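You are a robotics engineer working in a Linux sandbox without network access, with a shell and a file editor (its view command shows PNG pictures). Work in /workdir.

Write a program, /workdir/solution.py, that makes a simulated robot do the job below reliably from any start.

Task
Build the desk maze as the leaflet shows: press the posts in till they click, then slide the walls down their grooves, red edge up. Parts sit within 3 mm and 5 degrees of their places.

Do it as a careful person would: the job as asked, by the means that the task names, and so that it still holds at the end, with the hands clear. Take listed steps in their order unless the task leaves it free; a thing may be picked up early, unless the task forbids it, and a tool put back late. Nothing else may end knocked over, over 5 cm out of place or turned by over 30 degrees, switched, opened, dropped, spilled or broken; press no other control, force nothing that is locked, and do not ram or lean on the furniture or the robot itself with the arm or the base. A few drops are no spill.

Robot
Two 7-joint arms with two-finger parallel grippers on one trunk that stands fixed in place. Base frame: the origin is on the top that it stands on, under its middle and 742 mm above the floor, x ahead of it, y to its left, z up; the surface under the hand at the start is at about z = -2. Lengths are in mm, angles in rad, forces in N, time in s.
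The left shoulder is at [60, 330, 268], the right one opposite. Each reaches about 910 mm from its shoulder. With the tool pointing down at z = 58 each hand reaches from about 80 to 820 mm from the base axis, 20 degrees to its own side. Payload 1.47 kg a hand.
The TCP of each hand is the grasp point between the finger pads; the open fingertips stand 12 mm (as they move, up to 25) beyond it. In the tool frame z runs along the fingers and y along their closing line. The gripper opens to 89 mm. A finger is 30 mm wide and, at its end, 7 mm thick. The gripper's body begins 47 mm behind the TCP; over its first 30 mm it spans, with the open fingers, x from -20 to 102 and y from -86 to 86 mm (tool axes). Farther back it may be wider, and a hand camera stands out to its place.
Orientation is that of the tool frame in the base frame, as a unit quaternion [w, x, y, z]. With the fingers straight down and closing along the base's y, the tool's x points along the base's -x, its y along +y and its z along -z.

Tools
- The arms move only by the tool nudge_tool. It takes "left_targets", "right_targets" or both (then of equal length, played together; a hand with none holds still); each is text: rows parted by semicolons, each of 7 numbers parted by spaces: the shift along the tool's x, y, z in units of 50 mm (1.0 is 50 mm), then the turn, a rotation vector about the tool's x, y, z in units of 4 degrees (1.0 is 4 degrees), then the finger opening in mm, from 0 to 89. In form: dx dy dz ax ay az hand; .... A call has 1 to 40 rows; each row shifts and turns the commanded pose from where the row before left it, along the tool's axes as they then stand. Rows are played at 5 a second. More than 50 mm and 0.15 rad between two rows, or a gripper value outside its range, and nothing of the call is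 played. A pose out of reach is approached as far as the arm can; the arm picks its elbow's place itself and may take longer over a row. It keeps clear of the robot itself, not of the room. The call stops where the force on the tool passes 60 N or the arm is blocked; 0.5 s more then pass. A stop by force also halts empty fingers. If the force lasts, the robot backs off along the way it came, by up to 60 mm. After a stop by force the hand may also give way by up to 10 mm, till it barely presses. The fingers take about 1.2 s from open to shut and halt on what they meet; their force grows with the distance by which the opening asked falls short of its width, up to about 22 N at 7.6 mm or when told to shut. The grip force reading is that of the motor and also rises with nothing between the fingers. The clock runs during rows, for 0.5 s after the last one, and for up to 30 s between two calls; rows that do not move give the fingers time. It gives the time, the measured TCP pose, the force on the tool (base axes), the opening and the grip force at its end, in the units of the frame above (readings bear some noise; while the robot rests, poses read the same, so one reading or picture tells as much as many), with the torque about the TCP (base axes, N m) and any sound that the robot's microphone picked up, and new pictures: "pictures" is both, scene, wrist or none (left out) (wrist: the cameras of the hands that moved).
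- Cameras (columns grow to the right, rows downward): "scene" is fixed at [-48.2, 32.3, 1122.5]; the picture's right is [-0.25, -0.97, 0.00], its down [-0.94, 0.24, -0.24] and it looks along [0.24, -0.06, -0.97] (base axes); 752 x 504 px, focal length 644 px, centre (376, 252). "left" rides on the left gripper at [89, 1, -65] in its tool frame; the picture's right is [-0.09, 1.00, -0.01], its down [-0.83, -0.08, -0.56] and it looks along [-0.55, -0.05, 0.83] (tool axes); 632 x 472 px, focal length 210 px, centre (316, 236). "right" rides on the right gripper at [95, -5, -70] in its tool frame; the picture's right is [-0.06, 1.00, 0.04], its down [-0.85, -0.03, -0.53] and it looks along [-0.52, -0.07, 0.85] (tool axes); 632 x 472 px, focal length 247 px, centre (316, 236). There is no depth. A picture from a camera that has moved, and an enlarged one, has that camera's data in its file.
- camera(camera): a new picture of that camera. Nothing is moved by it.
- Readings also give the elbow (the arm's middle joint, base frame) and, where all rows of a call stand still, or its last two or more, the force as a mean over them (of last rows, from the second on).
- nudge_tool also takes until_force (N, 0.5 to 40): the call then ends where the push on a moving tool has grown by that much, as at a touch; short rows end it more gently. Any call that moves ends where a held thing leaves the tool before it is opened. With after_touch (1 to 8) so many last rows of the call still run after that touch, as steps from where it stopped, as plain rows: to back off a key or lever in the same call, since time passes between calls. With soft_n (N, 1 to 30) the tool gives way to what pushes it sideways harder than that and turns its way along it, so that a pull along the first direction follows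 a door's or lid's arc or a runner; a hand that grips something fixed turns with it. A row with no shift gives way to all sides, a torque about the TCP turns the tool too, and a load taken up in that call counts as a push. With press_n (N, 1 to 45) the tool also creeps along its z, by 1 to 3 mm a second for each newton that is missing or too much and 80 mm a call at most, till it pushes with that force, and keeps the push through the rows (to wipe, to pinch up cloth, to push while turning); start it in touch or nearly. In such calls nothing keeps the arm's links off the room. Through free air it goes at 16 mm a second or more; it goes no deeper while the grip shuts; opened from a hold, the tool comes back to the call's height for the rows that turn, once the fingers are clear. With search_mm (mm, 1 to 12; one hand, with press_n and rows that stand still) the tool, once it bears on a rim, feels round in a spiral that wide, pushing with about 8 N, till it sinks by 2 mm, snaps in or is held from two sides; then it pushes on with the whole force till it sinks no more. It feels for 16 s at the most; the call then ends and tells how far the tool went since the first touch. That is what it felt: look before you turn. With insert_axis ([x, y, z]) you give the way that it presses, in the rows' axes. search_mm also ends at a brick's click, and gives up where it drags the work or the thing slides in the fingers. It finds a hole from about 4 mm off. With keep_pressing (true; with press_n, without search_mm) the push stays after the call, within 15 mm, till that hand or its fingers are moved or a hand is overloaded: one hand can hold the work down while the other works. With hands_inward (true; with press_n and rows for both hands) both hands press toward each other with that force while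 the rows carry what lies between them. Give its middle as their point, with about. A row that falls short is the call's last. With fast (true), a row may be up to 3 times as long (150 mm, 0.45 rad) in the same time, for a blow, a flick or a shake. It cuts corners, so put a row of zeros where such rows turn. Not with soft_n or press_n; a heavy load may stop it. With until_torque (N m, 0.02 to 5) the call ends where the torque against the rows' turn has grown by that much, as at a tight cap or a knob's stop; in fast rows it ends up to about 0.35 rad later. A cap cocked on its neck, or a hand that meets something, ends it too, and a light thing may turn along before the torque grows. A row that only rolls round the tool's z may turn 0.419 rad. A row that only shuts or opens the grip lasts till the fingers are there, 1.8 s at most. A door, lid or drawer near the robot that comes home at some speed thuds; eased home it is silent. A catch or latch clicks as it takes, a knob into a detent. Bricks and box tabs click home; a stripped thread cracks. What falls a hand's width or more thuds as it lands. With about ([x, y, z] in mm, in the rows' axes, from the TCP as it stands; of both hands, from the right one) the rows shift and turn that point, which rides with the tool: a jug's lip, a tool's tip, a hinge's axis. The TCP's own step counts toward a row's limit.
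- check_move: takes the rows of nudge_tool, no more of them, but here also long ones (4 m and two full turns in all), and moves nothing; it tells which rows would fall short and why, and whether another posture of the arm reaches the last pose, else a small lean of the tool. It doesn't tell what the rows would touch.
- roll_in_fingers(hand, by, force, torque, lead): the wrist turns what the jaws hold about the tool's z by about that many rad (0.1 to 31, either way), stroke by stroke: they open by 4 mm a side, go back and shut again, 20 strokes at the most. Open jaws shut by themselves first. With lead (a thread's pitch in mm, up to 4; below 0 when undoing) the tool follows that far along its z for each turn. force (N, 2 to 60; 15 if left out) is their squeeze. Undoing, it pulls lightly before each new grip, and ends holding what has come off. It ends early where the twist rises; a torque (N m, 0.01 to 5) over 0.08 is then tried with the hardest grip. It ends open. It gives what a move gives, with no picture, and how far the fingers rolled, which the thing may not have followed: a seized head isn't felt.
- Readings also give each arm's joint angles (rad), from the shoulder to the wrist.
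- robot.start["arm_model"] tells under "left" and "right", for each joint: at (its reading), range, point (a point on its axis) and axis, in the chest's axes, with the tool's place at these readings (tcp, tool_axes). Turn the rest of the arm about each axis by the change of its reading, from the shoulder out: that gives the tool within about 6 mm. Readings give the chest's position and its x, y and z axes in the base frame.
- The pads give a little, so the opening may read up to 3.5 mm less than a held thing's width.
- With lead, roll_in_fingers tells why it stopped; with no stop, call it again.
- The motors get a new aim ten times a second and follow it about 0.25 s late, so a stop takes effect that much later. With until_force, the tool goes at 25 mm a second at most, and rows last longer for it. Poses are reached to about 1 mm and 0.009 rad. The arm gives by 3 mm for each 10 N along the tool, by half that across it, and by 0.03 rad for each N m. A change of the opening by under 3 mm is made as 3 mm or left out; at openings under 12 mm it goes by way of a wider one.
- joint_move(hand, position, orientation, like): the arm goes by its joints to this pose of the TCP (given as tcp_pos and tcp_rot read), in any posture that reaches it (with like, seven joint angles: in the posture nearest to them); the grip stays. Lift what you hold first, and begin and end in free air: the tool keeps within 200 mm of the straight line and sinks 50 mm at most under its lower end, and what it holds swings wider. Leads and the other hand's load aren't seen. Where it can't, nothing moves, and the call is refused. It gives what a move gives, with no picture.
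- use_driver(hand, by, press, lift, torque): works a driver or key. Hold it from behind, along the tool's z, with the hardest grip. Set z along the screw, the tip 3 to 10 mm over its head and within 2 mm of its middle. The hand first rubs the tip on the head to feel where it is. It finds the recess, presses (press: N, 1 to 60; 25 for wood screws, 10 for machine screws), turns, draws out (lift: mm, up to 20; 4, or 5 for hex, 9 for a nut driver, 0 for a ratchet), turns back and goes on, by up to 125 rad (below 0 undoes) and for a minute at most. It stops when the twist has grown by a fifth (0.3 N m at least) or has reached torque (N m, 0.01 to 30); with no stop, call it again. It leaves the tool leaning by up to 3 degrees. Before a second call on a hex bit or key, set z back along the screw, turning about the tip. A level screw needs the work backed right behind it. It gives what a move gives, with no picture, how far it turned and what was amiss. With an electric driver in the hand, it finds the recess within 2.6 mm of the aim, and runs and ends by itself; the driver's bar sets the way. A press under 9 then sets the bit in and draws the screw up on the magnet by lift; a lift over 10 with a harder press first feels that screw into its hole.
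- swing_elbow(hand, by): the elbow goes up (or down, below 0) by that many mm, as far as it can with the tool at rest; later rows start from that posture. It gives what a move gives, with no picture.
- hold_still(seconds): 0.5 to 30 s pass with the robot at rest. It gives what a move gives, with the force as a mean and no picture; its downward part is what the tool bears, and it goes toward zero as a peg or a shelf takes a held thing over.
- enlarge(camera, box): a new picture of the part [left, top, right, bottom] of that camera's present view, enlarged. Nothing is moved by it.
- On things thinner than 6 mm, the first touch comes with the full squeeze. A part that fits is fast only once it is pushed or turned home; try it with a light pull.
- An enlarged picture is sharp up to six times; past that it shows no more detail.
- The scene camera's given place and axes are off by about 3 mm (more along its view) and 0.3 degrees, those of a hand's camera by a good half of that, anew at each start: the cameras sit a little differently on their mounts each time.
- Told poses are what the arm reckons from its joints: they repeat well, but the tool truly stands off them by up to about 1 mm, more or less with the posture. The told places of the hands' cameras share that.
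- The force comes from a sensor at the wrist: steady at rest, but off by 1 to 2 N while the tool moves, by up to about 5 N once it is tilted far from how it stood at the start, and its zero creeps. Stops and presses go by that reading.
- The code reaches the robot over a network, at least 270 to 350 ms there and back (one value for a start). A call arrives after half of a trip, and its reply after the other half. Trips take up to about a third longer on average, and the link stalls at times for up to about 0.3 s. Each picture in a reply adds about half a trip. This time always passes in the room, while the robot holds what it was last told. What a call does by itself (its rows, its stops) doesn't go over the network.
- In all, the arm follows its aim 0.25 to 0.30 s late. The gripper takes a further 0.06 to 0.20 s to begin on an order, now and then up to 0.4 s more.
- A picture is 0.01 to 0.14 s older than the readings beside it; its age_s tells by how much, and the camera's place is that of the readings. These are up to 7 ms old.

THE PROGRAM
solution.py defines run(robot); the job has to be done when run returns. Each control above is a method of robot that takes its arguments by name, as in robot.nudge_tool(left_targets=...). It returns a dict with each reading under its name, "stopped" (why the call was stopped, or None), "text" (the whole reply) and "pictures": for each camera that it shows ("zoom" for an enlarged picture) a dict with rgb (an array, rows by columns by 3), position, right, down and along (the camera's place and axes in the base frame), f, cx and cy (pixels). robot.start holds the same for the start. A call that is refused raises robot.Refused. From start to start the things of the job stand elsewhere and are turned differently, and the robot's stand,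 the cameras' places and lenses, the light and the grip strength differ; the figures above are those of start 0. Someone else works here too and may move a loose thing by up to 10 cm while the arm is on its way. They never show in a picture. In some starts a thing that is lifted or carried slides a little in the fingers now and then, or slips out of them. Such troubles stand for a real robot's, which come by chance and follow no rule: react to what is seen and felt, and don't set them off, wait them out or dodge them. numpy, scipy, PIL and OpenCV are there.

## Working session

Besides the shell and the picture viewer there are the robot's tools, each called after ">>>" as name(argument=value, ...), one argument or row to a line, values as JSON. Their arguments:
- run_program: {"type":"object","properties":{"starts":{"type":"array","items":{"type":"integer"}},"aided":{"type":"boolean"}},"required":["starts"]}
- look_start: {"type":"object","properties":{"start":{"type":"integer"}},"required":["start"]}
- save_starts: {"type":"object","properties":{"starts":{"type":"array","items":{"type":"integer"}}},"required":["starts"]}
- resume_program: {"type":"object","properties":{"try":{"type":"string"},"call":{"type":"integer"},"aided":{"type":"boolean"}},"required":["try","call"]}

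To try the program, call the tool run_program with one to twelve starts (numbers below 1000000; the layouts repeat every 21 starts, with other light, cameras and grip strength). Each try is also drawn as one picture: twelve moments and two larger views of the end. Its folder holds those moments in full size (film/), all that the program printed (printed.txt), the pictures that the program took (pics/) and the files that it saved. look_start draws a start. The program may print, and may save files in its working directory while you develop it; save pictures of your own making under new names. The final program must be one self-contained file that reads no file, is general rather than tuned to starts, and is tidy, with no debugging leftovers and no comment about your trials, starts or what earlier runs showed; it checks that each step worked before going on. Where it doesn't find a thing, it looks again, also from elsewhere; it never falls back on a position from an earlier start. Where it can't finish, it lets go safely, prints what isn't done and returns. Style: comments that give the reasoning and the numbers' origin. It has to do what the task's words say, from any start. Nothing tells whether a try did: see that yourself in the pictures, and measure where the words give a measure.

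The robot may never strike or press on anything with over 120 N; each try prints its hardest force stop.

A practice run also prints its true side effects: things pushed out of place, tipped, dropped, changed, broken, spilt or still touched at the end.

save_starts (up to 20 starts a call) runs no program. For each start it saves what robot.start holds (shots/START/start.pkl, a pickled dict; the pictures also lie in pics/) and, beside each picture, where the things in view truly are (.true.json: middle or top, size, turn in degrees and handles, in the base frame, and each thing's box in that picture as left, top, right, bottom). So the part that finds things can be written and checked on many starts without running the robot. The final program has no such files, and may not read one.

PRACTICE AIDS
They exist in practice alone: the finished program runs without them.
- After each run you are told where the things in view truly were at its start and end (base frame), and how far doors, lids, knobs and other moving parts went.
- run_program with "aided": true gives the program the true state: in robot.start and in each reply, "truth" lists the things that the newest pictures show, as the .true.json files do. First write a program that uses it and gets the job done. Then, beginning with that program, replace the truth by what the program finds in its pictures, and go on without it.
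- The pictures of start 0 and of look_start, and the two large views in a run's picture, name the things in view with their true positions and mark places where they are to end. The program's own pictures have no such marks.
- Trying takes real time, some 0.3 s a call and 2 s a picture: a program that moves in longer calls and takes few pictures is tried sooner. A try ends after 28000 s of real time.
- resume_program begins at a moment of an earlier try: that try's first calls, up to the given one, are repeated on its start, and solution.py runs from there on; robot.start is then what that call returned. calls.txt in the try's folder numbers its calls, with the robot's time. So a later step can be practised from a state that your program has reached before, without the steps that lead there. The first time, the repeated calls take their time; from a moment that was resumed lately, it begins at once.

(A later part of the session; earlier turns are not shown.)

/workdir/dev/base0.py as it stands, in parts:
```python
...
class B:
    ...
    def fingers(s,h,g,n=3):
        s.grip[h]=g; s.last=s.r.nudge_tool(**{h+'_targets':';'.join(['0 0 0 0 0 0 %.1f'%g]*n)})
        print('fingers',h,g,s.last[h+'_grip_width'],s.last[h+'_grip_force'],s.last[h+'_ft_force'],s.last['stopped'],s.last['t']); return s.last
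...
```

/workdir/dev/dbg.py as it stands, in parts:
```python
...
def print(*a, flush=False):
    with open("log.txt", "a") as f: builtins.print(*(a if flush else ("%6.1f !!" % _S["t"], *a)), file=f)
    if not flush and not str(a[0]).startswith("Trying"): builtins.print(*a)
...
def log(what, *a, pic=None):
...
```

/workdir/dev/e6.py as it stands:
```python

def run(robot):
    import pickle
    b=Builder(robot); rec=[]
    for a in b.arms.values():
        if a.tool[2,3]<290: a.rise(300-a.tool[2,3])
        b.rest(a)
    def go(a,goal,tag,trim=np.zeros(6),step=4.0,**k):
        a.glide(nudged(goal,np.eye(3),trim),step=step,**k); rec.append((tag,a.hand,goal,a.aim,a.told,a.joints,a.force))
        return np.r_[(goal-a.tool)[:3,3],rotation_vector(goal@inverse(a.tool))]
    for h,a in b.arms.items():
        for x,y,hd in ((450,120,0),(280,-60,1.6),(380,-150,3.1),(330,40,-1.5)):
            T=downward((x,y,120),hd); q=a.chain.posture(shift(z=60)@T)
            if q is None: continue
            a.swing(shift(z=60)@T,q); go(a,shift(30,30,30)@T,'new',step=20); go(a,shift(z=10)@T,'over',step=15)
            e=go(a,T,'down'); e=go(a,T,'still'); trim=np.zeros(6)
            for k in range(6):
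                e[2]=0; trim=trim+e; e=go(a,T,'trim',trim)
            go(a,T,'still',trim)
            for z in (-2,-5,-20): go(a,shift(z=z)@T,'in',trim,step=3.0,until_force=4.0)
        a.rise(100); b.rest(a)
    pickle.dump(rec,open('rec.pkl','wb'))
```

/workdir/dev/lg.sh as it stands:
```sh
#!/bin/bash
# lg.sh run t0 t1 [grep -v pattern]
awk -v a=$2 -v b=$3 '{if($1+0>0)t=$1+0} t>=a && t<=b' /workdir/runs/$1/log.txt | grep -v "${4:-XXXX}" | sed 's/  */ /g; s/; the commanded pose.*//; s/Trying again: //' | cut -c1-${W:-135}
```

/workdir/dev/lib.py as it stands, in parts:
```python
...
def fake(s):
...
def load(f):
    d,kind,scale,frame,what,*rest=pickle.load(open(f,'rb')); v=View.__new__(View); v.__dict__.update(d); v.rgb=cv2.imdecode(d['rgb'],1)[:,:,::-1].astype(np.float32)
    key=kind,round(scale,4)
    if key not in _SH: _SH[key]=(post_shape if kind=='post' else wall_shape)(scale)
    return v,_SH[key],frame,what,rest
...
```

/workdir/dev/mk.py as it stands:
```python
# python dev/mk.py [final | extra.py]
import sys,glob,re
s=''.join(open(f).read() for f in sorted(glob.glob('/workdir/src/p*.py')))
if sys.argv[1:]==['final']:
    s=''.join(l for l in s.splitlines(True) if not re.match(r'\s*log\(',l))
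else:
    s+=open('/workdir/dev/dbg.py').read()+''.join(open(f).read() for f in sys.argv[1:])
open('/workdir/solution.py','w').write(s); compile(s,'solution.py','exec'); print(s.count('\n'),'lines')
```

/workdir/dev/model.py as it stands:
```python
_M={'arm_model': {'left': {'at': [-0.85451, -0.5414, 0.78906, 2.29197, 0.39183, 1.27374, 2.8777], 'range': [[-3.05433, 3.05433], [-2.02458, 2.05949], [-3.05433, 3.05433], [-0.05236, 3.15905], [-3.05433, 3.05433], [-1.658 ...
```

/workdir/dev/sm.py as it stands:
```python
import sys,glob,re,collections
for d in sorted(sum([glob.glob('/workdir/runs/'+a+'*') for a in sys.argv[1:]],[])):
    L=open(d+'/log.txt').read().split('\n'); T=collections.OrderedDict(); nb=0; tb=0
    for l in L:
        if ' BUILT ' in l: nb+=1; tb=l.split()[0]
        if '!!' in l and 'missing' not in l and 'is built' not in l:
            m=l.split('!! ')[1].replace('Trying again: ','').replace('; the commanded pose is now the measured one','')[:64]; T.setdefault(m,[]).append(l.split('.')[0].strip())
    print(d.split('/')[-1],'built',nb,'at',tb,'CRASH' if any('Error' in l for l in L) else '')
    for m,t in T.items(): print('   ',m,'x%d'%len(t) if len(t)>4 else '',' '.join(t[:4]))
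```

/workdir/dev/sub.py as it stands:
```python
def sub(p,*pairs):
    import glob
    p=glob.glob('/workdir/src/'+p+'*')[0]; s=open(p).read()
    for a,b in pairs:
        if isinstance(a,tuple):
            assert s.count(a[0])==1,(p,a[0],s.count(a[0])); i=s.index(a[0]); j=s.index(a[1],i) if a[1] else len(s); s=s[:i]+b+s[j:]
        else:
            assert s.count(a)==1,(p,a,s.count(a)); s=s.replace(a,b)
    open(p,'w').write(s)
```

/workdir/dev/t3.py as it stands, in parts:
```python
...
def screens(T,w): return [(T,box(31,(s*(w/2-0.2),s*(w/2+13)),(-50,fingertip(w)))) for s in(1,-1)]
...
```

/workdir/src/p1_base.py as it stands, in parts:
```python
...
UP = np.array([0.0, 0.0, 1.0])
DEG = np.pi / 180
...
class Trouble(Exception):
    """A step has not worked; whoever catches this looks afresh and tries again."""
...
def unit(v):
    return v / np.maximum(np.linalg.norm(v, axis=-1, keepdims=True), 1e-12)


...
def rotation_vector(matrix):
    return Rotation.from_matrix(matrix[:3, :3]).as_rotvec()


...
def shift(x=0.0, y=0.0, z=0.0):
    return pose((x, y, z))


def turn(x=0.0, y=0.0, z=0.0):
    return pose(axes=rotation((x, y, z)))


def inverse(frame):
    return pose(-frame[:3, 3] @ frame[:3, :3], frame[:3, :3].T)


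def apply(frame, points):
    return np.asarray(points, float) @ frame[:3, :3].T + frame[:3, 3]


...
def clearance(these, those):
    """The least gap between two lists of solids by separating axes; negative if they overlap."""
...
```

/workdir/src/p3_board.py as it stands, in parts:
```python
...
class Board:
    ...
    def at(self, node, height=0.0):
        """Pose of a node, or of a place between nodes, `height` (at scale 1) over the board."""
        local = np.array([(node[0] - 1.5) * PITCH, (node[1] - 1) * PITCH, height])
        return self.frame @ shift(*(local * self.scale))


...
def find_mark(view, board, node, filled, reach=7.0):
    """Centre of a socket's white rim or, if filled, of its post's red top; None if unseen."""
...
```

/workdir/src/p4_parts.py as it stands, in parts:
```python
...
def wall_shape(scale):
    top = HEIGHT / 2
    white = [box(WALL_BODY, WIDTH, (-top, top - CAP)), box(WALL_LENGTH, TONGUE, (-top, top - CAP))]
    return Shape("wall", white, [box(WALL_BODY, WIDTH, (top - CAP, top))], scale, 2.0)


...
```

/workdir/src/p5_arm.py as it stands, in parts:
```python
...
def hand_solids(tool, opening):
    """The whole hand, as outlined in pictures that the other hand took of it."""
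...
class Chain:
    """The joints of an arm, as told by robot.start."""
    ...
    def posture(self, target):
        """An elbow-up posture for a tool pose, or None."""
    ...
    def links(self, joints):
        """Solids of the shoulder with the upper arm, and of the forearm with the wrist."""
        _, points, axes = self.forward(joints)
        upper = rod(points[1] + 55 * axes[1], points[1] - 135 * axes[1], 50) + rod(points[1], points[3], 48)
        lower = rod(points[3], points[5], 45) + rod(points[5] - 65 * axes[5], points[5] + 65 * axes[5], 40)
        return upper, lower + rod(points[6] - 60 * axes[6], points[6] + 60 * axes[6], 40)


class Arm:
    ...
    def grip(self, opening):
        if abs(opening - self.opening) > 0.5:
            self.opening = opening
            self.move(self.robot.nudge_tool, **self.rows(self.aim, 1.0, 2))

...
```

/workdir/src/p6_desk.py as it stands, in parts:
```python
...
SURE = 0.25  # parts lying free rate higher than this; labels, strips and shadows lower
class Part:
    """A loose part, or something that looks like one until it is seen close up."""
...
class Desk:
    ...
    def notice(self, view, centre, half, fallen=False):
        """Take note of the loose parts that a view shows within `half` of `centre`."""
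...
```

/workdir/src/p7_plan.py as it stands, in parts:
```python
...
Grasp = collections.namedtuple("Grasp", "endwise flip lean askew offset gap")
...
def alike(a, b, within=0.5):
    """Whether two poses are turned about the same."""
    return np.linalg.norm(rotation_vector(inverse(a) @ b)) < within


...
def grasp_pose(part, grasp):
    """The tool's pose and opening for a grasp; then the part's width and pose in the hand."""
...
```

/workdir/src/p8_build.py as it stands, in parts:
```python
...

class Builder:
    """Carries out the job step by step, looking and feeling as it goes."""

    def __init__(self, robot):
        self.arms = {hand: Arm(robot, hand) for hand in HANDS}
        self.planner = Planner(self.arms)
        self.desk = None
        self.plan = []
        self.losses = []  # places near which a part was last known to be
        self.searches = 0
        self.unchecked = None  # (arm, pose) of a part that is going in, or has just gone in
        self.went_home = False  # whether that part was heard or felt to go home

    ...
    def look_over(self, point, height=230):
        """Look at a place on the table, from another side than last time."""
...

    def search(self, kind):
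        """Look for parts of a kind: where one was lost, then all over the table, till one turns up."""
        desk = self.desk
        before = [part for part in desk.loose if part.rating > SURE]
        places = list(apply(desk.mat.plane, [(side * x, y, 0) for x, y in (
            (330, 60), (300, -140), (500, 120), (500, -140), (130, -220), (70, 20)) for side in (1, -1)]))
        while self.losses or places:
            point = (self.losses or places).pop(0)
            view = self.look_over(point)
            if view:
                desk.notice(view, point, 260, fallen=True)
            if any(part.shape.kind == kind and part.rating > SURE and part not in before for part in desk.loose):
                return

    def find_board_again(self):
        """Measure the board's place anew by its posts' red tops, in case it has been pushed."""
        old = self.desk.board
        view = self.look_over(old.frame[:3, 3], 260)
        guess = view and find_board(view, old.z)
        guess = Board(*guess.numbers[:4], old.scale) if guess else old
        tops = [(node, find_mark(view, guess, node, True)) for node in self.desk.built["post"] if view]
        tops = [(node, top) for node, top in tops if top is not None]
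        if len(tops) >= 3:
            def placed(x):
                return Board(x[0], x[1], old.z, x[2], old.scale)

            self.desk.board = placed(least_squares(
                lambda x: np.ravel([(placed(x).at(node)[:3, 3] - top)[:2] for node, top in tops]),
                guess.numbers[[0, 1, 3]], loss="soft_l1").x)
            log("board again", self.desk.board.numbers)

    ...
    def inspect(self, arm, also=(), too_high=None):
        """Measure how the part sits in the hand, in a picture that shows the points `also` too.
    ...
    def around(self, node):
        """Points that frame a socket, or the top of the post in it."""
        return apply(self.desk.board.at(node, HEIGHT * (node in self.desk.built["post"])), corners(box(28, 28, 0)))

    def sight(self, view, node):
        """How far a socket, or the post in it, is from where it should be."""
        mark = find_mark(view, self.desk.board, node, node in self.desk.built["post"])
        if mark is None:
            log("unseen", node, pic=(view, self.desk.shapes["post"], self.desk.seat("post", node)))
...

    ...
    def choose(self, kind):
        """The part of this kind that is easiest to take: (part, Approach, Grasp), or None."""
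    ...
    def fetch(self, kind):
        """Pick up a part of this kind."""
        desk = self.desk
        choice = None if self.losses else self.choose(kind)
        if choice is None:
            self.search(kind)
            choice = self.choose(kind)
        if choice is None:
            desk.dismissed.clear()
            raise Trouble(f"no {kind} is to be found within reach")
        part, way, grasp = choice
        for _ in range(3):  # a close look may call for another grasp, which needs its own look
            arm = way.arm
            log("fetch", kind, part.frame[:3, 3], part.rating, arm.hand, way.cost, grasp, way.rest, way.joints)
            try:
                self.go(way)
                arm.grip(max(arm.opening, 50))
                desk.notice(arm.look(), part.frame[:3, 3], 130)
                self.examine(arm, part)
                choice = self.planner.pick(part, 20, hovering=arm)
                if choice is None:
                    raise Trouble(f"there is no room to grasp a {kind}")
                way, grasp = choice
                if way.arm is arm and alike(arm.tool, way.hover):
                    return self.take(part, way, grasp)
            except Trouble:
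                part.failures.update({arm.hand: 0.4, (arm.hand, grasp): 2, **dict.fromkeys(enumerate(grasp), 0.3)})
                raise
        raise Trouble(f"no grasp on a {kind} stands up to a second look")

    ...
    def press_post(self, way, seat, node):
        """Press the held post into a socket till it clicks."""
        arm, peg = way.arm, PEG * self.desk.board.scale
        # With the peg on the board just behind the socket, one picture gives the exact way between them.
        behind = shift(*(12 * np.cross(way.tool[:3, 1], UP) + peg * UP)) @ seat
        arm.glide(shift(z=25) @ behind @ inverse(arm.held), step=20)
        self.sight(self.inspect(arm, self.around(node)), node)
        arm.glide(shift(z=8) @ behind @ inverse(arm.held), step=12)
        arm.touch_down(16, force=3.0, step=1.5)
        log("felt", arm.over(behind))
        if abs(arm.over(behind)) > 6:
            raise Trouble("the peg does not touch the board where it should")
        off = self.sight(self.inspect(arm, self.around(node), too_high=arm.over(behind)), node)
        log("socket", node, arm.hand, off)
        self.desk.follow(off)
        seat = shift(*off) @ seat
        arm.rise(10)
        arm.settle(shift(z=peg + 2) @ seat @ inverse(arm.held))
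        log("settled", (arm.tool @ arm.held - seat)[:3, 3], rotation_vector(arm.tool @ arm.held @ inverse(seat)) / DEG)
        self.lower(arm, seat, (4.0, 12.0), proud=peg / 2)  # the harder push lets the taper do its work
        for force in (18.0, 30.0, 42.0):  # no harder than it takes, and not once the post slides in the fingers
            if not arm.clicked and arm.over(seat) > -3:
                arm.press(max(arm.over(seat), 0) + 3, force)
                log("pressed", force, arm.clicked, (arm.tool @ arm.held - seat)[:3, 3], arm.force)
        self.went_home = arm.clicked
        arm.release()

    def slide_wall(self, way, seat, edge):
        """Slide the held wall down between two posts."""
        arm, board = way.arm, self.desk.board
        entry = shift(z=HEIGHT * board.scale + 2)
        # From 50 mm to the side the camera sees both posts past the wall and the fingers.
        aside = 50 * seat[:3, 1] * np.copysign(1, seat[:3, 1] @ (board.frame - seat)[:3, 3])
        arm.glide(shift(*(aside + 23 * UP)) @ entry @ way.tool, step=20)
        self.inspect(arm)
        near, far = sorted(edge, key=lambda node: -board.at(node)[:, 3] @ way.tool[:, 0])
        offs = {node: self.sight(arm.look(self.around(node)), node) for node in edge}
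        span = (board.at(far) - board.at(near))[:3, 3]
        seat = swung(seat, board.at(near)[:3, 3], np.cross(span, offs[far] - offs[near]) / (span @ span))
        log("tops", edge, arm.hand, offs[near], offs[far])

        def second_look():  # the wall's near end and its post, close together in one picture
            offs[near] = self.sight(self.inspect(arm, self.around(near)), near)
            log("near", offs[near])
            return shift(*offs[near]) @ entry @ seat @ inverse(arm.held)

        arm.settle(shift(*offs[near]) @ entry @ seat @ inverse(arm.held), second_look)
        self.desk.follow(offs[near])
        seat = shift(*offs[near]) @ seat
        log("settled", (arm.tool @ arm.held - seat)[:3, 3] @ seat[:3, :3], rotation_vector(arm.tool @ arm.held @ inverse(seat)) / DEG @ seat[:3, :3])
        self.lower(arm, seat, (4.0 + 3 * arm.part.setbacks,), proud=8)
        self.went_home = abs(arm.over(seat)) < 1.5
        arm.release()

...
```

View /workdir/view/a.png

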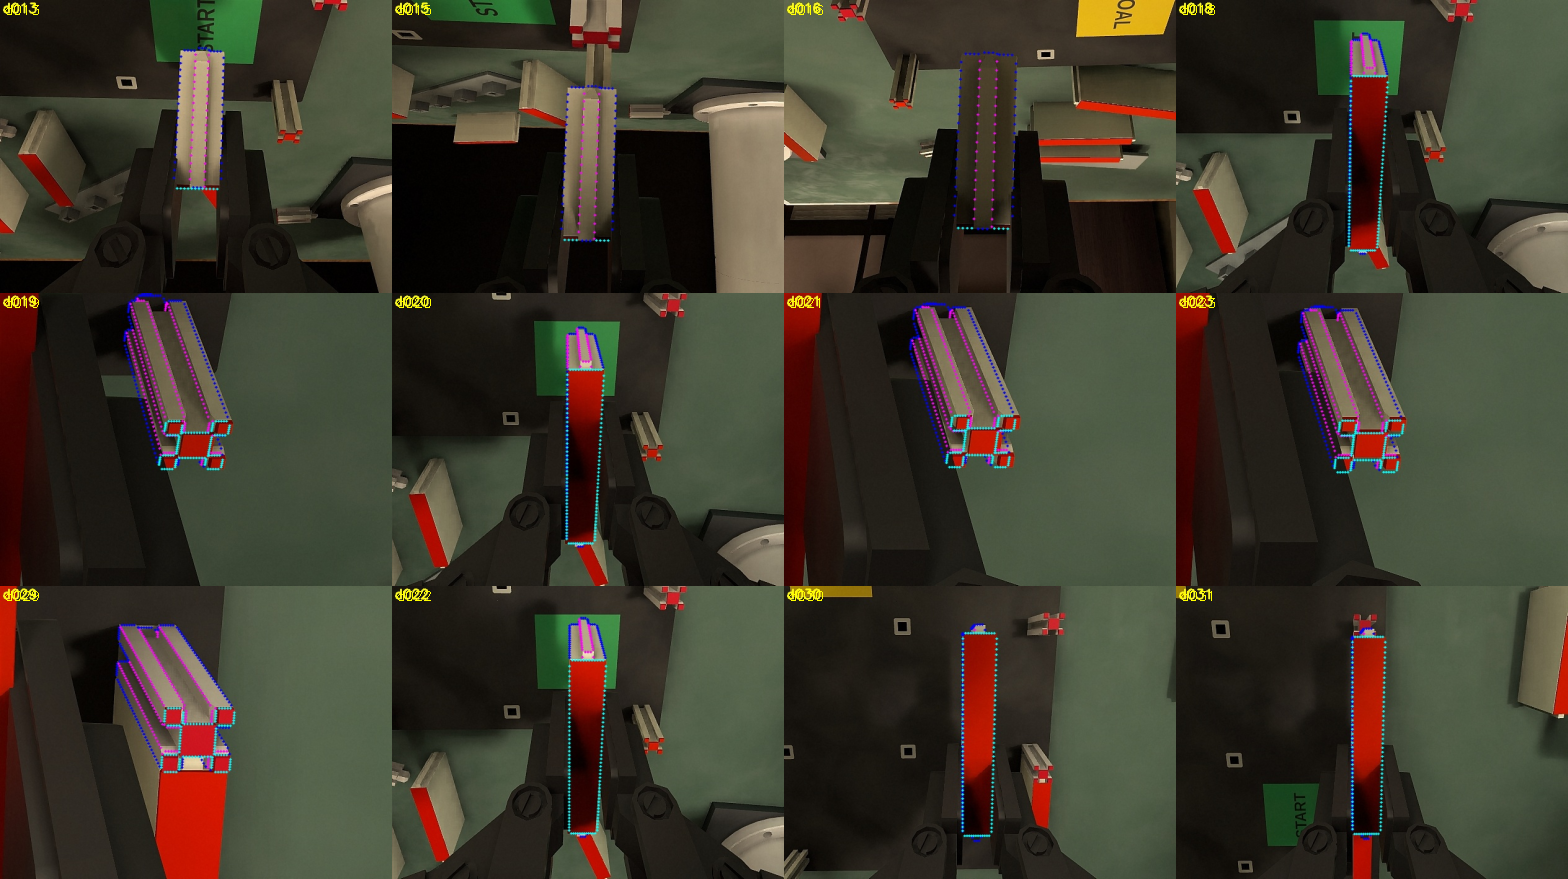

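```bash
cd /workdir/dev; cat > /tmp/ed.py <<'EOF'
import sys; sys.path.insert(0,'/workdir/dev')
from sub import sub
sub('p8',
('''        # From 50 mm to the side the camera sees both posts past the wall and the fingers.
        aside = 50 *''','''        # From 65 mm to the side the camera sees both posts past the wall and the fingers.
        aside = 65 *'''),
('''        self.inspect(arm)
        near, far''','''        self.inspect(arm)
        if not alike(seat @ inverse(arm.held), way.tool, 0.1):
            raise Trouble("the wall has turned in the fingers")
        near, far'''),
('''        self.sight(self.inspect(arm, self.around(node)), node)
''','''        view = self.inspect(arm, self.around(node))
        if not alike(seat @ inverse(arm.held), way.tool, 0.1):
            raise Trouble("the post has turned in the fingers")
        self.sight(view, node)
'''),
(('        def second_look():','            log("near"'),'''        def second_look():
            """The wall's near end and its post are close together now, unless the one hides the other."""
            view = self.inspect(arm, self.around(near))
            view.screens.append((arm.tool @ arm.held, arm.part.shape.bounds))
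            top = find_mark(view, board, near, True, reach=3.0)
            if top is not None:
                offs[near][:2] = top[:2] - board.at(near)[:2, 3]
'''),
('log("near", offs[near])','log("near", top is not None, offs[near])'),
(('    def search(self','    def find_board_again'),'''    def search(self, point):
        """Look for parts, standing or fallen, around a place."""
        view = self.look_over(point)
        if view:
            self.desk.notice(view, point, 260, fallen=True)

'''),
(('        choice = None if self.losses','        part, way, grasp = choice'),'''        while self.losses:
            self.search(self.losses.pop())
        choice = self.choose(kind)
        for place in apply(desk.mat.plane, [(side * x, y, 0) for x, y in SEARCH_GRID for side in (1, -1)]):
            if choice and (choice[0].rating > SURE or self.searched):
                break
            self.search(place)
            choice = self.choose(kind)
        self.searched = bool(choice) and choice[0].rating <= SURE
        if choice is None:
            desk.dismissed.clear()
            raise Trouble(f"no {kind} is to be found within reach")
'''),
('''        self.searches = 0
''','''        self.searches = 0
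        self.searched = False  # whether the whole table has been searched, and only doubtful things are left
'''),
('''class Builder:''','''# Places from which to search the table, to either side of the board and in its axes.
SEARCH_GRID = (70, 20), (330, 60), (300, -140), (130, -220), (500, 120), (500, -140)


class Builder:'''))
EOF
python /tmp/ed.py; python mk.py; python chk.py | head -1
```

```text
1922 lines
unused globals []
```

>>> run_program(
  starts=[67],
  aided=true,
)

```text
start 67: the program ran to its end; ended at 2466 s after 928 calls; force stops 0; side effects: none; picture: runs/021_start67/film.png
truly, at the start (base frame, mm): short wall middle [573.0, 297.0, 19.0], turned -49.0 degrees; short wall middle [63.0, -115.0, 19.0], turned 61.0 degrees; short wall middle [554.0, 433.0, 19.0], turned 112.0 degrees; short wall middle [408.0, -296.0, 19.0], turned -8.0 degrees; short wall middle [454.0, 201.0, 19.0], turned 9.0 degrees; short wall middle [114.0, -257.0, 19.0], turned 168.0 degrees; short wall middle [358.0, 196.0, 19.0], turned -49.0 degrees; short wall middle [236.0, -321.0, 19.0], turned 155.0 degrees; short wall middle [226.0, 398.0, 19.0], turned 134.0 degrees; short wall middle [472.0, -20.0, 19.0], turned -95.0 degrees; short wall middle [71.0, 165.0, 19.0], turned -10.0 degrees; short wall middle [345.0, -527.0, 19.0], turned 128.0 degrees; grooved post middle [449.0, 244.0, 6.0], turned 25.0 degrees; grooved post middle [81.0, 55.0, 6.0], turned -47.0 degrees; grooved post middle [116.0, 236.0, 6.0], turned 91.0 degrees; grooved post middle [240.0, 269.0, 6.0], turned 45.0 degrees
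truly, at the end (base frame, mm): short wall middle [294.0, 122.0, 36.0], turned -9.0 degrees; short wall middle [395.0, 106.0, 36.0], turned -9.0 degrees; short wall middle [406.0, -153.0, 36.0], turned 81.0 degrees; short wall middle [437.0, 48.0, 36.0], turned 81.0 degrees; short wall middle [421.0, -52.0, 36.0], turned 81.0 degrees; short wall middle [114.0, -257.0, 19.0], turned 168.0 degrees; short wall middle [278.0, 22.0, 36.0], turned -9.0 degrees; short wall middle [247.0, -179.0, 36.0], turned 171.0 degrees; short wall middle [348.0, -195.0, 36.0], turned -9.0 degrees; short wall middle [220.0, -21.0, 36.0], turned 81.0 degrees; short wall middle [236.0, 79.0, 36.0], turned 81.0 degrees; short wall middle [363.0, -95.0, 36.0], turned 171.0 degrees; grooved post middle [313.0, -87.0, 32.0], turned 171.0 degrees; grooved post middle [429.0, -2.0, 32.0], turned 171.0 degrees; grooved post middle [414.0, -103.0, 32.0], turned 171.0 degrees; grooved post middle [329.0, 14.0, 32.0], turned 171.0 degrees
Not finished: the wall at ((2, 0), (3, 0)) would not go in.
Posts missing: []
Walls missing: [((2, 0), (3, 0))]
```

```bash
cd /workdir/dev; python sm.py 021; grep -h "take \|SLID\|set down" ../runs/021*/log.txt | awk '$4>3 || $2!="take"' | cut -c1-110; ./lg.sh 021_start67 1150 1700 | grep -A40 "BUILT wall ((1,0),(2,0))" | sed 's/ true \[.*\]//' | head -24
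```

```text
021_start67 built 19 at 1499.5 
    there is no post where one was seen  323 746
    the fingers have missed the post  517
    the wall does not go down  881 1241 1313
    the right hand cannot get down to a wall x7 1508 1520 1534 1545
    the left arm finds no way x8 1589 1597 1624 2126
    the right arm finds no way x14 1604 1945 1945 1945
    there is no wall where one was seen x11 1825 1838 1852 1866
    Not finished: the wall at ((2, 0), (3, 0)) would not go in.  2326
 196.7 SLID post [2.06 -0.74 -2.29] [-0.00 1.05 0.05] 0.84 true [-52.7 -109.7 100.6] d007
 352.4 take left 4.11 (False,1,0.26,0.00,-15,6.00) 0 
 370.0 SLID post [2.75 0.30 -2.50] [0.00 1.75 -0.00] 0.83 true [-0.90 -0.00 2.70] d017
 445.7 SLID post [1.16 -0.81 -2.81] [0.02 1.66 -0.30] 0.81 true [-0.70 0.20 3.20] d022
 501.2 take left 8.75 (False,1,-0.61,0.00,0,6.00) 0 
 542.5 take right 9.54 (True,0,-0.61,0.00,-11,6.00) 0 
 563.8 set down [246.9 -584.7 29.3] 
 645.3 take left 10.75 (True,1,-0.26,0.00,0,6.00) 0 
 661.9 set down [393.5 304.6 27.2] 
 786.8 take left 4.02 (False,0,0.26,0.00,-19,6.00) 0 
1175.8 SLID wall [0.63 -0.04 -2.27] [0.02 0.34 -0.16] 0.84 true [-0.80 0.60 2.20] d061
1408.7 take left 3.21 (False,0,-0.14,-0.21,-20,6.00) 0 
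1508.5 take right 6.55 (False,0,-0.61,0.00,-32,6.00) 0 
1520.4 take right 7.56 (False,1,0.26,0.42,-20,3.00) 0 
1534.3 take right 9.36 (False,0,-0.26,0.42,-20,3.00) 0 
1545.9 take right 11.22 (False,0,-0.61,0.00,-20,6.00) 0 
1560.3 take right 12.49 (False,1,0.26,0.42,-20,6.00) 0 
1575.5 take right 13.55 (False,0,-0.61,0.00,-32,3.00) 0 
1604.9 take right 17.35 (False,0,-0.61,0.00,-20,3.00) 0 
1499.5 BUILT wall ((1,0),(2,0)) 
1499.5 fetch wall [115.7 -258.6 19.2] 2.00 right 6.55 (False,0,-0.61,0.00,-32,6.00) 0 [0.14 -0.67 0.00 2.89 0.20 1.50 0.27] 
1508.5 examine wall [115.8 -257.3 19.2] [-1.59 -0.60 -0.06] [-0.00 0.00 1.00] 0.84 d082
1508.5 take right 6.55 (False,0,-0.61,0.00,-32,6.00) 0 
1508.5 !! the right hand cannot get down to a wall
1508.5 fetch wall [115.8 -257.3 19.2] 2.00 right 7.60 (False,1,0.26,0.42,-20,3.00) 0 [0.75 -0.79 0.00 2.93 -0.01 1.49 -2.12] 
1520.4 examine wall [115.0 -256.2 19.3] [-0.84 1.04 0.18] [-0.00 0.00 1.00] 0.80 d083
1520.4 take right 7.56 (False,1,0.26,0.42,-20,3.00) 0 
1520.4 !! the right hand cannot get down to a wall
1520.4 fetch wall [115.0 -256.2 19.3] 2.00 right 9.45 (False,0,-0.26,0.42,-20,3.00) 0 [0.76 -0.79 0.00 2.92 -0.01 1.49 1.02] 
1534.3 examine wall [115.5 -256.2 19.3] [0.51 0.01 -0.09] [-0.00 -0.00 1.00] 0.86 d084
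1534.3 take right 9.36 (False,0,-0.26,0.42,-20,3.00) 0 
1534.3 !! the right hand cannot get down to a wall
1534.3 fetch wall [115.5 -256.2 19.3] 2.00 right 11.03 (False,0,-0.61,0.00,-20,6.00) 0 [0.17 -0.73 0.00 2.92 0.21 1.52 0.30] 
1545.9 examine wall [115.7 -257.2 19.2] [0.23 -1.00 -0.06] [-0.00 0.00 1.00] 0.86 d085
1545.9 take right 11.22 (False,0,-0.61,0.00,-20,6.00) 0 
1545.9 !! the right hand cannot get down to a wall
1545.9 fetch wall [115.7 -257.2 19.2] 2.00 right 12.71 (False,1,0.26,0.42,-20,6.00) 0 [0.75 -0.79 0.00 2.93 -0.01 1.49 -2.12] 
1560.3 examine wall [114.7 -256.2 19.3] [-1.03 1.02 0.10] [-0.00 0.00 1.00] 0.85 d086
1560.3 take right 12.49 (False,1,0.26,0.42,-20,6.00) 0 
1560.3 !! the right hand cannot get down to a wall
1560.3 fetch wall [114.7 -256.2 19.3] 2.00 right 13.55 (False,0,-0.61,0.00,-32,3.00) 0 [0.15 -0.67 0.00 2.89 0.20 1.50 0.28] 
1575.5 examine wall [115.8 -257.1 19.2] [1.04 -0.95 -0.13] [-0.00 0.00 1.00] 0.86 d087
1575.5 take right 13.55 (False,0,-0.61,0.00,-32,3.00) 0 
```

```bash
cd /workdir/dev; for t in "868 900" "1174 1192" "1228 1262" "1300 1335"; do W=110 ./lg.sh 021_start67 $t "fetch\|sits\|BUILT"; echo; done; grep -B1 SLID ../runs/021*/log.txt | grep inspect | cut -c1-100
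```

```text
 870.1 inspect wall [0.16 -0.59 -1.46] [0.02 0.04 -0.06] 0.73 true [-0.50 0.70 1.50] d043
 870.1 tops ((1,0),(1,1)) left [1.27 -0.44 0.00] [0.93 -0.40 0.00] 
 875.4 inspect wall [0.39 0.71 -0.42] [0.02 0.21 -0.05] 0.83 true [-1.30 -0.20 2.20] d044
 875.4 near False [1.27 -0.44 0.00] 
 877.5 settled [0.04 -0.38 40.5] [-0.05 0.21 0.12] 
 881.1 lowered 4.00 [0.46 -0.57 12.8] [1.20 -1.70 -0.20] 
 881.1 !! the wall does not go down
 887.5 inspect wall [0.25 -0.42 0.10] [0.01 -0.12 0.06] 0.74 true [-1.10 0.80 2.60] d045
 887.5 tops ((1,0),(1,1)) left [0.96 -0.38 0.00] [0.65 -0.30 0.00] 
 892.7 inspect wall [-0.14 0.69 -0.52] [0.01 0.15 0.08] 0.84 true [-0.90 0.20 2.60] d046
 892.7 near True [0.41 -1.41 0.00] 
 894.9 settled [0.48 0.05 40.8] [-0.18 0.24 0.00] 
 899.5 lowered 7.00 [0.51 -0.33 2.47] [2.30 -1.10 1.00] 

1175.8 inspect wall [-0.04 -0.03 -0.58] [0.02 0.55 -0.17] 0.59 true [-0.10 0.60 0.50] d060
1175.8 SLID wall [0.63 -0.04 -2.27] [0.02 0.34 -0.16] 0.84 true [-0.80 0.60 2.20] d061
1175.8 tops ((0,0),(0,1)) left [1.28 -1.93 0.00] [1.07 -1.94 0.00] 
1181.1 inspect wall [0.41 -0.05 -0.16] [-0.01 0.10 0.11] 0.79 true [-0.60 0.50 2.30] d062
1181.1 near True [1.22 -2.87 0.00] 
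1183.2 settled [-0.04 0.16 40.5] [-0.10 0.03 -0.20] 
1187.6 lowered 4.00 [0.56 -0.37 2.27] [1.10 -0.30 1.10] 

1231.2 inspect wall [-0.27 0.60 -1.59] [0.01 -0.03 -0.08] 0.73 true [-0.80 0.70 1.80] d064
1231.2 tops ((3,0),(3,1)) right [1.62 1.33 0.00] [1.68 1.39 0.00] 
1236.4 inspect wall [0.25 -0.43 -0.43] [-0.01 0.12 -0.03] 0.70 true [-0.80 0.50 2.70] d065
1236.4 near True [1.50 2.59 0.00] 
1238.7 settled [0.37 0.66 40.4] [-0.12 0.03 0.18] 
1241.8 lowered 4.00 [0.33 -0.55 18.8] [3.90 -0.80 -0.40] 
1241.8 !! the wall does not go down
1248.1 inspect wall [0.10 0.32 -0.04] [0.01 -0.03 -0.04] 0.79 true [-1.20 0.20 2.10] d066
1248.1 tops ((3,0),(3,1)) right [0.72 -0.02 0.00] [0.82 0.08 0.00] 
1253.2 inspect wall [0.21 -0.60 -0.11] [-0.02 0.08 -0.05] 0.73 true [-2.00 0.20 2.70] d067
1253.2 near True [0.79 1.43 0.00] 
1255.5 settled [0.04 -0.07 40.9] [-0.11 0.09 0.18] 
1259.9 lowered 7.00 [0.82 -0.33 1.96] [3.40 -1.10 0.50] 

1304.5 inspect wall [0.13 0.18 -1.19] [0.01 0.03 0.07] 0.76 true [0.60 -0.00 2.30] d069
1304.5 tops ((0,1),(0,2)) right [-0.95 -2.56 0.00] [-0.77 -2.65 0.00] 
1309.6 inspect wall [0.35 -0.33 -0.39] [-0.01 0.19 0.14] 0.78 true [-0.60 -1.00 2.40] d070
1309.6 near True [-0.91 -2.90 0.00] 
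1311.7 settled [0.39 0.39 40.6] [-0.17 0.16 0.18] 
1313.2 lowered 4.00 [0.34 0.84 39.0] [-0.20 -0.60 0.10] 
1313.2 !! the wall does not go down
1319.2 inspect wall [0.20 0.34 -0.29] [0.03 -0.10 -0.09] 0.74 true [-0.30 0.00 2.00] d071
1319.2 tops ((0,1),(0,2)) right [-0.39 -1.02 0.00] [-0.12 -1.10 0.00] 
1324.4 inspect wall [0.03 -0.15 -0.15] [-0.01 0.17 0.04] 0.80 true [-0.90 -0.90 2.40] d072
1324.4 near True [-0.44 -1.85 0.00] 
1326.5 settled [-0.36 0.10 41.0] [0.16 0.15 0.08] 
1331.3 lowered 7.00 [-0.54 0.45 1.89] [0.20 -0.60 0.50] 

 196.7 inspect post [0.51 -0.75 -0.48] [-0.00 -0.10 0.01] 0.70 true [-51.2 -109.7 98.9] d006
 370.0 inspect post [1.18 0.32 0.09] [0.00 0.11 0.01] 0.61 true [0.70 -0.00 0.20] d016
 445.7 inspect post [-0.13 -0.74 -0.68] [0.01 0.12 -0.21] 0.67 true [0.60 0.20 1.10] d021
1175.8 inspect wall [-0.04 -0.03 -0.58] [0.02 0.55 -0.17] 0.59 true [-0.10 0.60 0.50] d060
```

```bash
cd /workdir/dev; cat e7.py | head -30; cat model.py | cut -c1-200; grep -n " 150[0-9]\.\| 149[0-9]\." ../runs/021_start67/calls.txt
```

```text
def run(robot):
    import pickle
    b=Builder(robot); rec=[]; rng=np.random.default_rng(0)
    for a in b.arms.values():
        if a.tool[2,3]<290: a.rise(300-a.tool[2,3])
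        b.rest(a)
    a=b.arms['right']; o=b.arms['left']; a.grip(30)
    def row(A,B): 
        D=inverse(A)@B; return ' '.join('%.5f'%x for x in (*(D[:3,3]/50),*(rotation_vector(D)/(4*DEG)),30))
    for name,c,az0,daz,n,rest in (('own',(60,-330),0,2.0,260,0),('mast',(0,0),-0.4,1.2,130,1),('other',(60,330),-0.9,1.2,110,1),('other',(60,330),-0.6,1.4,110,2)):
        b.rest(o,rest)
        for k in range(n):
            if k%10==0:
                az=az0+rng.uniform(-daz,daz); u=np.array([np.cos(az),np.sin(az),0]); p=np.r_[c,0]+u*(340 if name=='own' else 260)
                if np.hypot(p[0]-60,p[1]+330)<300: p=np.array([300.,-130,0])
                if np.hypot(p[0],p[1])<200: p=np.array([260.,p[1],0])
                hd=bearing(p-(60,-330,0))+rng.uniform(-2.5,2.5); S=downward(p+UP*220,hd); q=a.chain.posture(S)
                try: a.swing(S,q)
                except Exception as e: pass
            d=rng.uniform(-1.0,1.0)+az; lean=rng.uniform(0,0.7); z=rng.choice([25,130])
            R=turn(*(lean*np.cross(UP,[np.cos(d),np.sin(d),0])))@downward((0,0,0),hd+rng.uniform(-.3,.3))
            A=shift(*(p+UP*z))@R; B=shift(*(np.r_[c,z]+u*30))@R
            try: r=robot.check_move(right_targets=row(a.aim,A)+'; '+'; '.join([row(A,shift(*(B-A)[:3,3]/36)@A)]*36))
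            except robot.Refused as e: r={'text':'REF '+str(e)}
            rec.append((name,A,B,a.joints,o.joints,r['text']))
    pickle.dump(rec,open('rec.pkl','wb')); builtins.print(rec[0][-1][:900], list(r))

_M={'arm_model': {'left': {'at': [-0.85451, -0.5414, 0.78906, 2.29197, 0.39183, 1.27374, 2.8777], 'range': [[-3.05433, 3.05433], [-2.02458, 2.05949], [-3.05433, 3.05433], [-0.05236, 3.15905], [-3.0543
792:792 1490.0 s enlarge
793:793 1491.8 s nudge_tool
794:794 1496.2 s nudge_tool
795:795 1497.9 s nudge_tool
796:796 1499.5 s nudge_tool
797:797 1499.9 s enlarge
798:798 1504.5 s nudge_tool
799:799 1506.6 s joint_move
800:800 1508.5 s nudge_tool
801:801 1508.9 s camera
802:802 1509.6 s enlarge
```

```bash
cd /workdir/dev; python - <<'EOF'
import pickle,re,collections
R=pickle.load(open('../runs/018_start51/rec.pkl','rb'))
C=collections.Counter(re.sub(r'-?[\d.]+','N',r[-1])[:420] for r in R if r[0]=='own')
for t,n in C.most_common(5): print(n,t,'\n')
EOF
grep -h " board (\| board \[" ../runs/0{19,20,21}*/log.txt | cut -c1-200
```

```text
52 right hand would fall short: row N, N, N, N, N, N, N, N, N (row N: the arm would meet the robot's body; short by N mm and N rad; no clear posture reaches the last pose from here) 

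38 right hand would fall short: row N, N, N, N, N, N, N, N, N, N (row N: the arm would meet the robot's body; short by N mm and N rad; no clear posture reaches the last pose from here) 

35 right hand would fall short: row N, N, N, N, N, N, N, N, N, N, N (row N: the arm would meet the robot's body; short by N mm and N rad; no clear posture reaches the last pose from here) 

34 right hand would fall short: row N, N, N, N, N, N, N, N, N, N, N, N (row N: the arm would meet the robot's body; short by N mm and N rad; no clear posture reaches the last pose from here) 

26 right hand would fall short: row N, N, N, N, N, N, N, N (row N: the arm would meet the robot's body; short by N mm and N rad; no clear posture reaches the last pose from here) 

  81.5 board [353.2 59.3 9.93 -1.58 1.02] (10.23,9.63) (([0.06 0.10 -0.30],[-2.16 -0.91 -0.73]),([-0.06 -0.10 0.30],[1.56 0.19 0.53])) 
  82.8 board [323.8 -35.4 17.2 -1.73 1.07] (17.13,17.23) (([-0.33 0.16 0.05],[-0.96 0.22 -1.34]),([0.34 -0.16 -0.05],[1.09 0.09 1.48])) 
  81.1 board [327.5 -30.7 8.98 -1.75 0.95] (8.93,9.03) (([0.03 0.73 0.05],[0.01 -1.76 3.67]),([-0.03 -0.73 -0.05],[1.40 0.00 -3.75])) 
  84.5 board [360.1 12.6 10.8 -1.46 1.06] (10.93,10.73) (([-0.03 0.56 -0.10],[-1.49 -1.85 0.86]),([0.03 -0.56 0.10],[-0.36 0.91 -0.57])) 
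  85.8 board [360.1 12.5 10.9 -1.46 1.06] (10.83,10.93) (([-0.08 0.59 0.05],[-1.56 -1.92 0.97]),([0.08 -0.59 -0.05],[-0.21 1.16 -0.81])) 
  83.5 board [323.8 -35.4 17.1 -1.73 1.07] (17.03,17.13) (([-0.30 0.15 0.05],[-0.92 0.06 -1.24]),([0.30 -0.15 -0.05],[1.06 -0.05 1.67])) 
```

```bash
cd /workdir/dev; cat > t15.py <<'EOF'
from lib import *
import re
R=pickle.load(open('../runs/018_start51/rec.pkl','rb'))
st=pickle.load(open('/workdir/shots/0/start.pkl','rb')); ch=Chain(st,'right'); d,pl=fake(21)
rows=[]
for name,A,B,q,qo,t in R:
    m=re.search(r"\(row (\d+): the arm would meet the robot's body; short by ([\d.]+)",t)
    if name!='own' or not m or int(m[1])<3: continue
    k=int(m[1])-1; T=shift(*(B-A)[:3,3]*(k-.5)/36)@A; j=ch.posture(T)
    if j is None: continue
    up,lo=ch.links(j); H=hand_solids(T,30)
    cs=[clearance([h],d.stand[-8:]) for h in H]; cu=[clearance([h],up) for h in H]; cl=clearance(lo,d.stand[-8:])
    rows.append((np.hypot(*(T[:2,3]-(60,-330))),T[2,3],np.arccos(-T[2,2])/DEG,min(cs),np.argmin(cs),min(cu),np.argmin(cu),cl,j[1],j[3],j[5]))
a=np.array(rows); a=a[a[:,1]<60]; a=a[np.argsort(a[:,0])]; np.set_printoptions(precision=1); print(a[:34])
EOF
python t15.py
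```

```text
[[ 86.   25.   26.3  -7.4   0.   30.    0.    7.9  -0.8   3.1   1.2]
 [ 94.6  25.   38.6   1.7   0.   30.    0.   30.   -0.2   3.    1. ]
 [ 94.6  25.   36.7   0.6   0.   30.    0.   25.2  -0.2   3.    1. ]
 [ 94.6  25.   32.5  -2.5   2.   30.    0.   19.9  -0.3   3.1   0.9]
 [ 94.6  25.   28.7  -4.6   0.   30.    0.    3.9  -0.4   3.1   0.9]
 [ 94.6  25.   39.1  -3.6   0.   30.    0.   30.   -0.2   3.    1. ]
 [ 94.6  25.   36.1  -2.8   0.   30.    0.   30.   -0.2   3.    1. ]
 [103.2  25.   29.8   2.7   9.   30.    0.   18.1  -0.3   3.1   0.9]
 [103.2  25.   22.9   2.2   0.   30.    0.    2.6  -0.8   3.1   1.1]
 [103.2  25.   35.  -13.8   9.   30.    0.   30.   -0.2   3.    1. ]
 [103.2  25.   37.    2.9   5.   30.    0.   22.2  -0.3   3.1   1. ]
 [103.2  25.   31.7   5.4   0.   30.    0.   11.8  -0.3   3.1   0.9]
 [103.2  25.   37.2   6.8   2.   30.    0.   30.   -0.2   3.    1. ]
 [103.2  25.   31.7   2.5   0.   30.    0.   16.7  -0.3   3.    0.9]
 [103.2  25.   34.5   2.7   0.   30.    0.   30.   -0.2   3.    1. ]
 [103.2  25.   37.2   6.6   2.   30.    0.   30.   -0.2   3.    1. ]
 [103.2  25.   36.5   1.6   0.   30.    0.   29.6  -0.2   3.    1. ]
 [103.2  25.   34.9   5.1   0.   30.    0.   30.   -0.2   3.    1. ]
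 [103.2  25.   29.8   4.4   2.   30.    0.   16.   -0.3   3.1   0.9]
 [103.2  25.   31.    2.    0.   30.    0.   13.1  -0.3   3.1   0.9]
 [103.2  25.   27.9   6.7   2.   30.    0.    4.2  -0.5   3.1   1. ]
 [103.2  25.   27.1   6.1   2.   30.    0.    4.   -0.5   3.1   1. ]
 [103.2  25.   35.7  -0.8   9.   30.    0.   14.6  -0.3   3.1   0.9]
 [103.2  25.   38.4   9.8   0.   30.    0.   22.6  -0.2   3.    1. ]
 [103.2  25.   33.   -2.    9.   30.    0.   13.8  -0.3   3.1   0.9]
 [103.2  25.   39.7   4.    0.   30.    0.   30.   -0.1   2.9   1. ]
 [103.2  25.   26.6 -15.5   9.   30.    0.    1.   -0.4   3.1   0.9]
 [103.3  25.   35.6   6.5   0.   30.    0.   25.1  -0.3   3.    1. ]
 [103.5  25.   27.    3.    2.   30.    0.    2.5  -0.4   3.1   0.9]
 [103.5  25.   22.9   1.5   2.   30.    0.    2.8  -0.7   3.1   1.1]
 [111.8  25.   29.1  -0.6   9.   30.    0.    5.   -0.4   3.1   0.9]
 [111.8  25.   28.2  13.    3.   30.    0.   12.   -0.4   3.1   0.9]
 [111.8  25.   37.3  -8.4   9.   30.    0.   30.   -0.2   3.    1. ]
 [111.8  25.   33.9  13.    2.   30.    0.   26.6  -0.2   3.    0.9]]
```

```bash
cd /workdir/dev; grep -l _M e*.py; grep -h "_M" e6.py; cat > e9.py <<'EOF'

def run(robot):
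    import pickle
    robot.start.update({k:v for k,v in _M.items() if k not in robot.start})
    robot.start.update(robot.hold_still(seconds=0.5))
    b=Builder(robot); a=b.arms['right']; rec=[]
    p=Part(wall_shape(1.06),shift(114.5,-257,19.2)@turn(z=168*DEG))
    def row(A,B,o):
        D=inverse(A)@B; return ' '.join('%.5f'%x for x in (*(D[:3,3]/50),*(rotation_vector(D)/(4*DEG)),o))
    for actual in (50,24):
        a.grip(actual)
        for flip,lean,sk,off in itertools.product((0,1),(0,15,-15,25,-25,35,-35),(0,12,24,36),(-20,-32,-44)):
            T,o,w,h=grasp_pose(p,Grasp(False,flip,lean*DEG,sk*DEG,off,3))
            out=unit(np.r_[T[:2,3]-(60,-330),0])
            if -T[:3,2]@out<0.28 or (actual==50 and off!=-32): continue
            A=shift(*(out*100+60*UP))@T
            try: r=robot.check_move(right_targets=row(a.aim,A,o)+'; '+row(A,T,o))['text']
            except robot.Refused as e: r='REF '+str(e)
            rec.append((actual,flip,lean,sk,off,T,o,r))
    pickle.dump(rec,open('rec.pkl','wb'))
EOF
python mk.py model.py e9.py
```

```text
e5.py
1944 lines
```

>>> resume_program(
  try="021_start67",
  call=8,
  aided=true,
)

```text
start 67: the program ran to its end; ended at 61 s after 113 calls; force stops 0; side effects: none; picture: runs/022_start67/film.png
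truly, at the start (base frame, mm): short wall middle [573.0, 297.0, 19.0], turned -49.0 degrees; short wall middle [63.0, -115.0, 19.0], turned 61.0 degrees; short wall middle [554.0, 433.0, 19.0], turned 112.0 degrees; short wall middle [408.0, -296.0, 19.0], turned -8.0 degrees; short wall middle [454.0, 201.0, 19.0], turned 9.0 degrees; short wall middle [114.0, -257.0, 19.0], turned 168.0 degrees; short wall middle [358.0, 196.0, 19.0], turned -49.0 degrees; short wall middle [236.0, -321.0, 19.0], turned 155.0 degrees; short wall middle [226.0, 398.0, 19.0], turned 134.0 degrees; short wall middle [472.0, -20.0, 19.0], turned -95.0 degrees; short wall middle [71.0, 165.0, 19.0], turned -10.0 degrees; short wall middle [345.0, -527.0, 19.0], turned 128.0 degrees; grooved post middle [449.0, 244.0, 6.0], turned 25.0 degrees; grooved post middle [81.0, 55.0, 6.0], turned -47.0 degrees; grooved post middle [116.0, 236.0, 6.0], turned 91.0 degrees; grooved post middle [240.0, 269.0, 6.0], turned 45.0 degrees
truly, at the end (base frame, mm): short wall middle [573.0, 297.0, 19.0], turned -49.0 degrees; short wall middle [63.0, -115.0, 19.0], turned 61.0 degrees; short wall middle [554.0, 433.0, 19.0], turned 112.0 degrees; short wall middle [408.0, -296.0, 19.0], turned -8.0 degrees; short wall middle [454.0, 201.0, 19.0], turned 9.0 degrees; short wall middle [114.0, -257.0, 19.0], turned 168.0 degrees; short wall middle [358.0, 196.0, 19.0], turned -49.0 degrees; short wall middle [236.0, -321.0, 19.0], turned 155.0 degrees; short wall middle [226.0, 398.0, 19.0], turned 134.0 degrees; short wall middle [472.0, -20.0, 19.0], turned -95.0 degrees; short wall middle [71.0, 165.0, 19.0], turned -10.0 degrees; short wall middle [345.0, -527.0, 19.0], turned 128.0 degrees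; grooved post middle [449.0, 244.0, 6.0], turned 25.0 degrees; grooved post middle [81.0, 55.0, 6.0], turned -47.0 degrees; grooved post middle [116.0, 236.0, 6.0], turned 91.0 degrees; grooved post middle [240.0, 269.0, 6.0], turned 45.0 degrees
```

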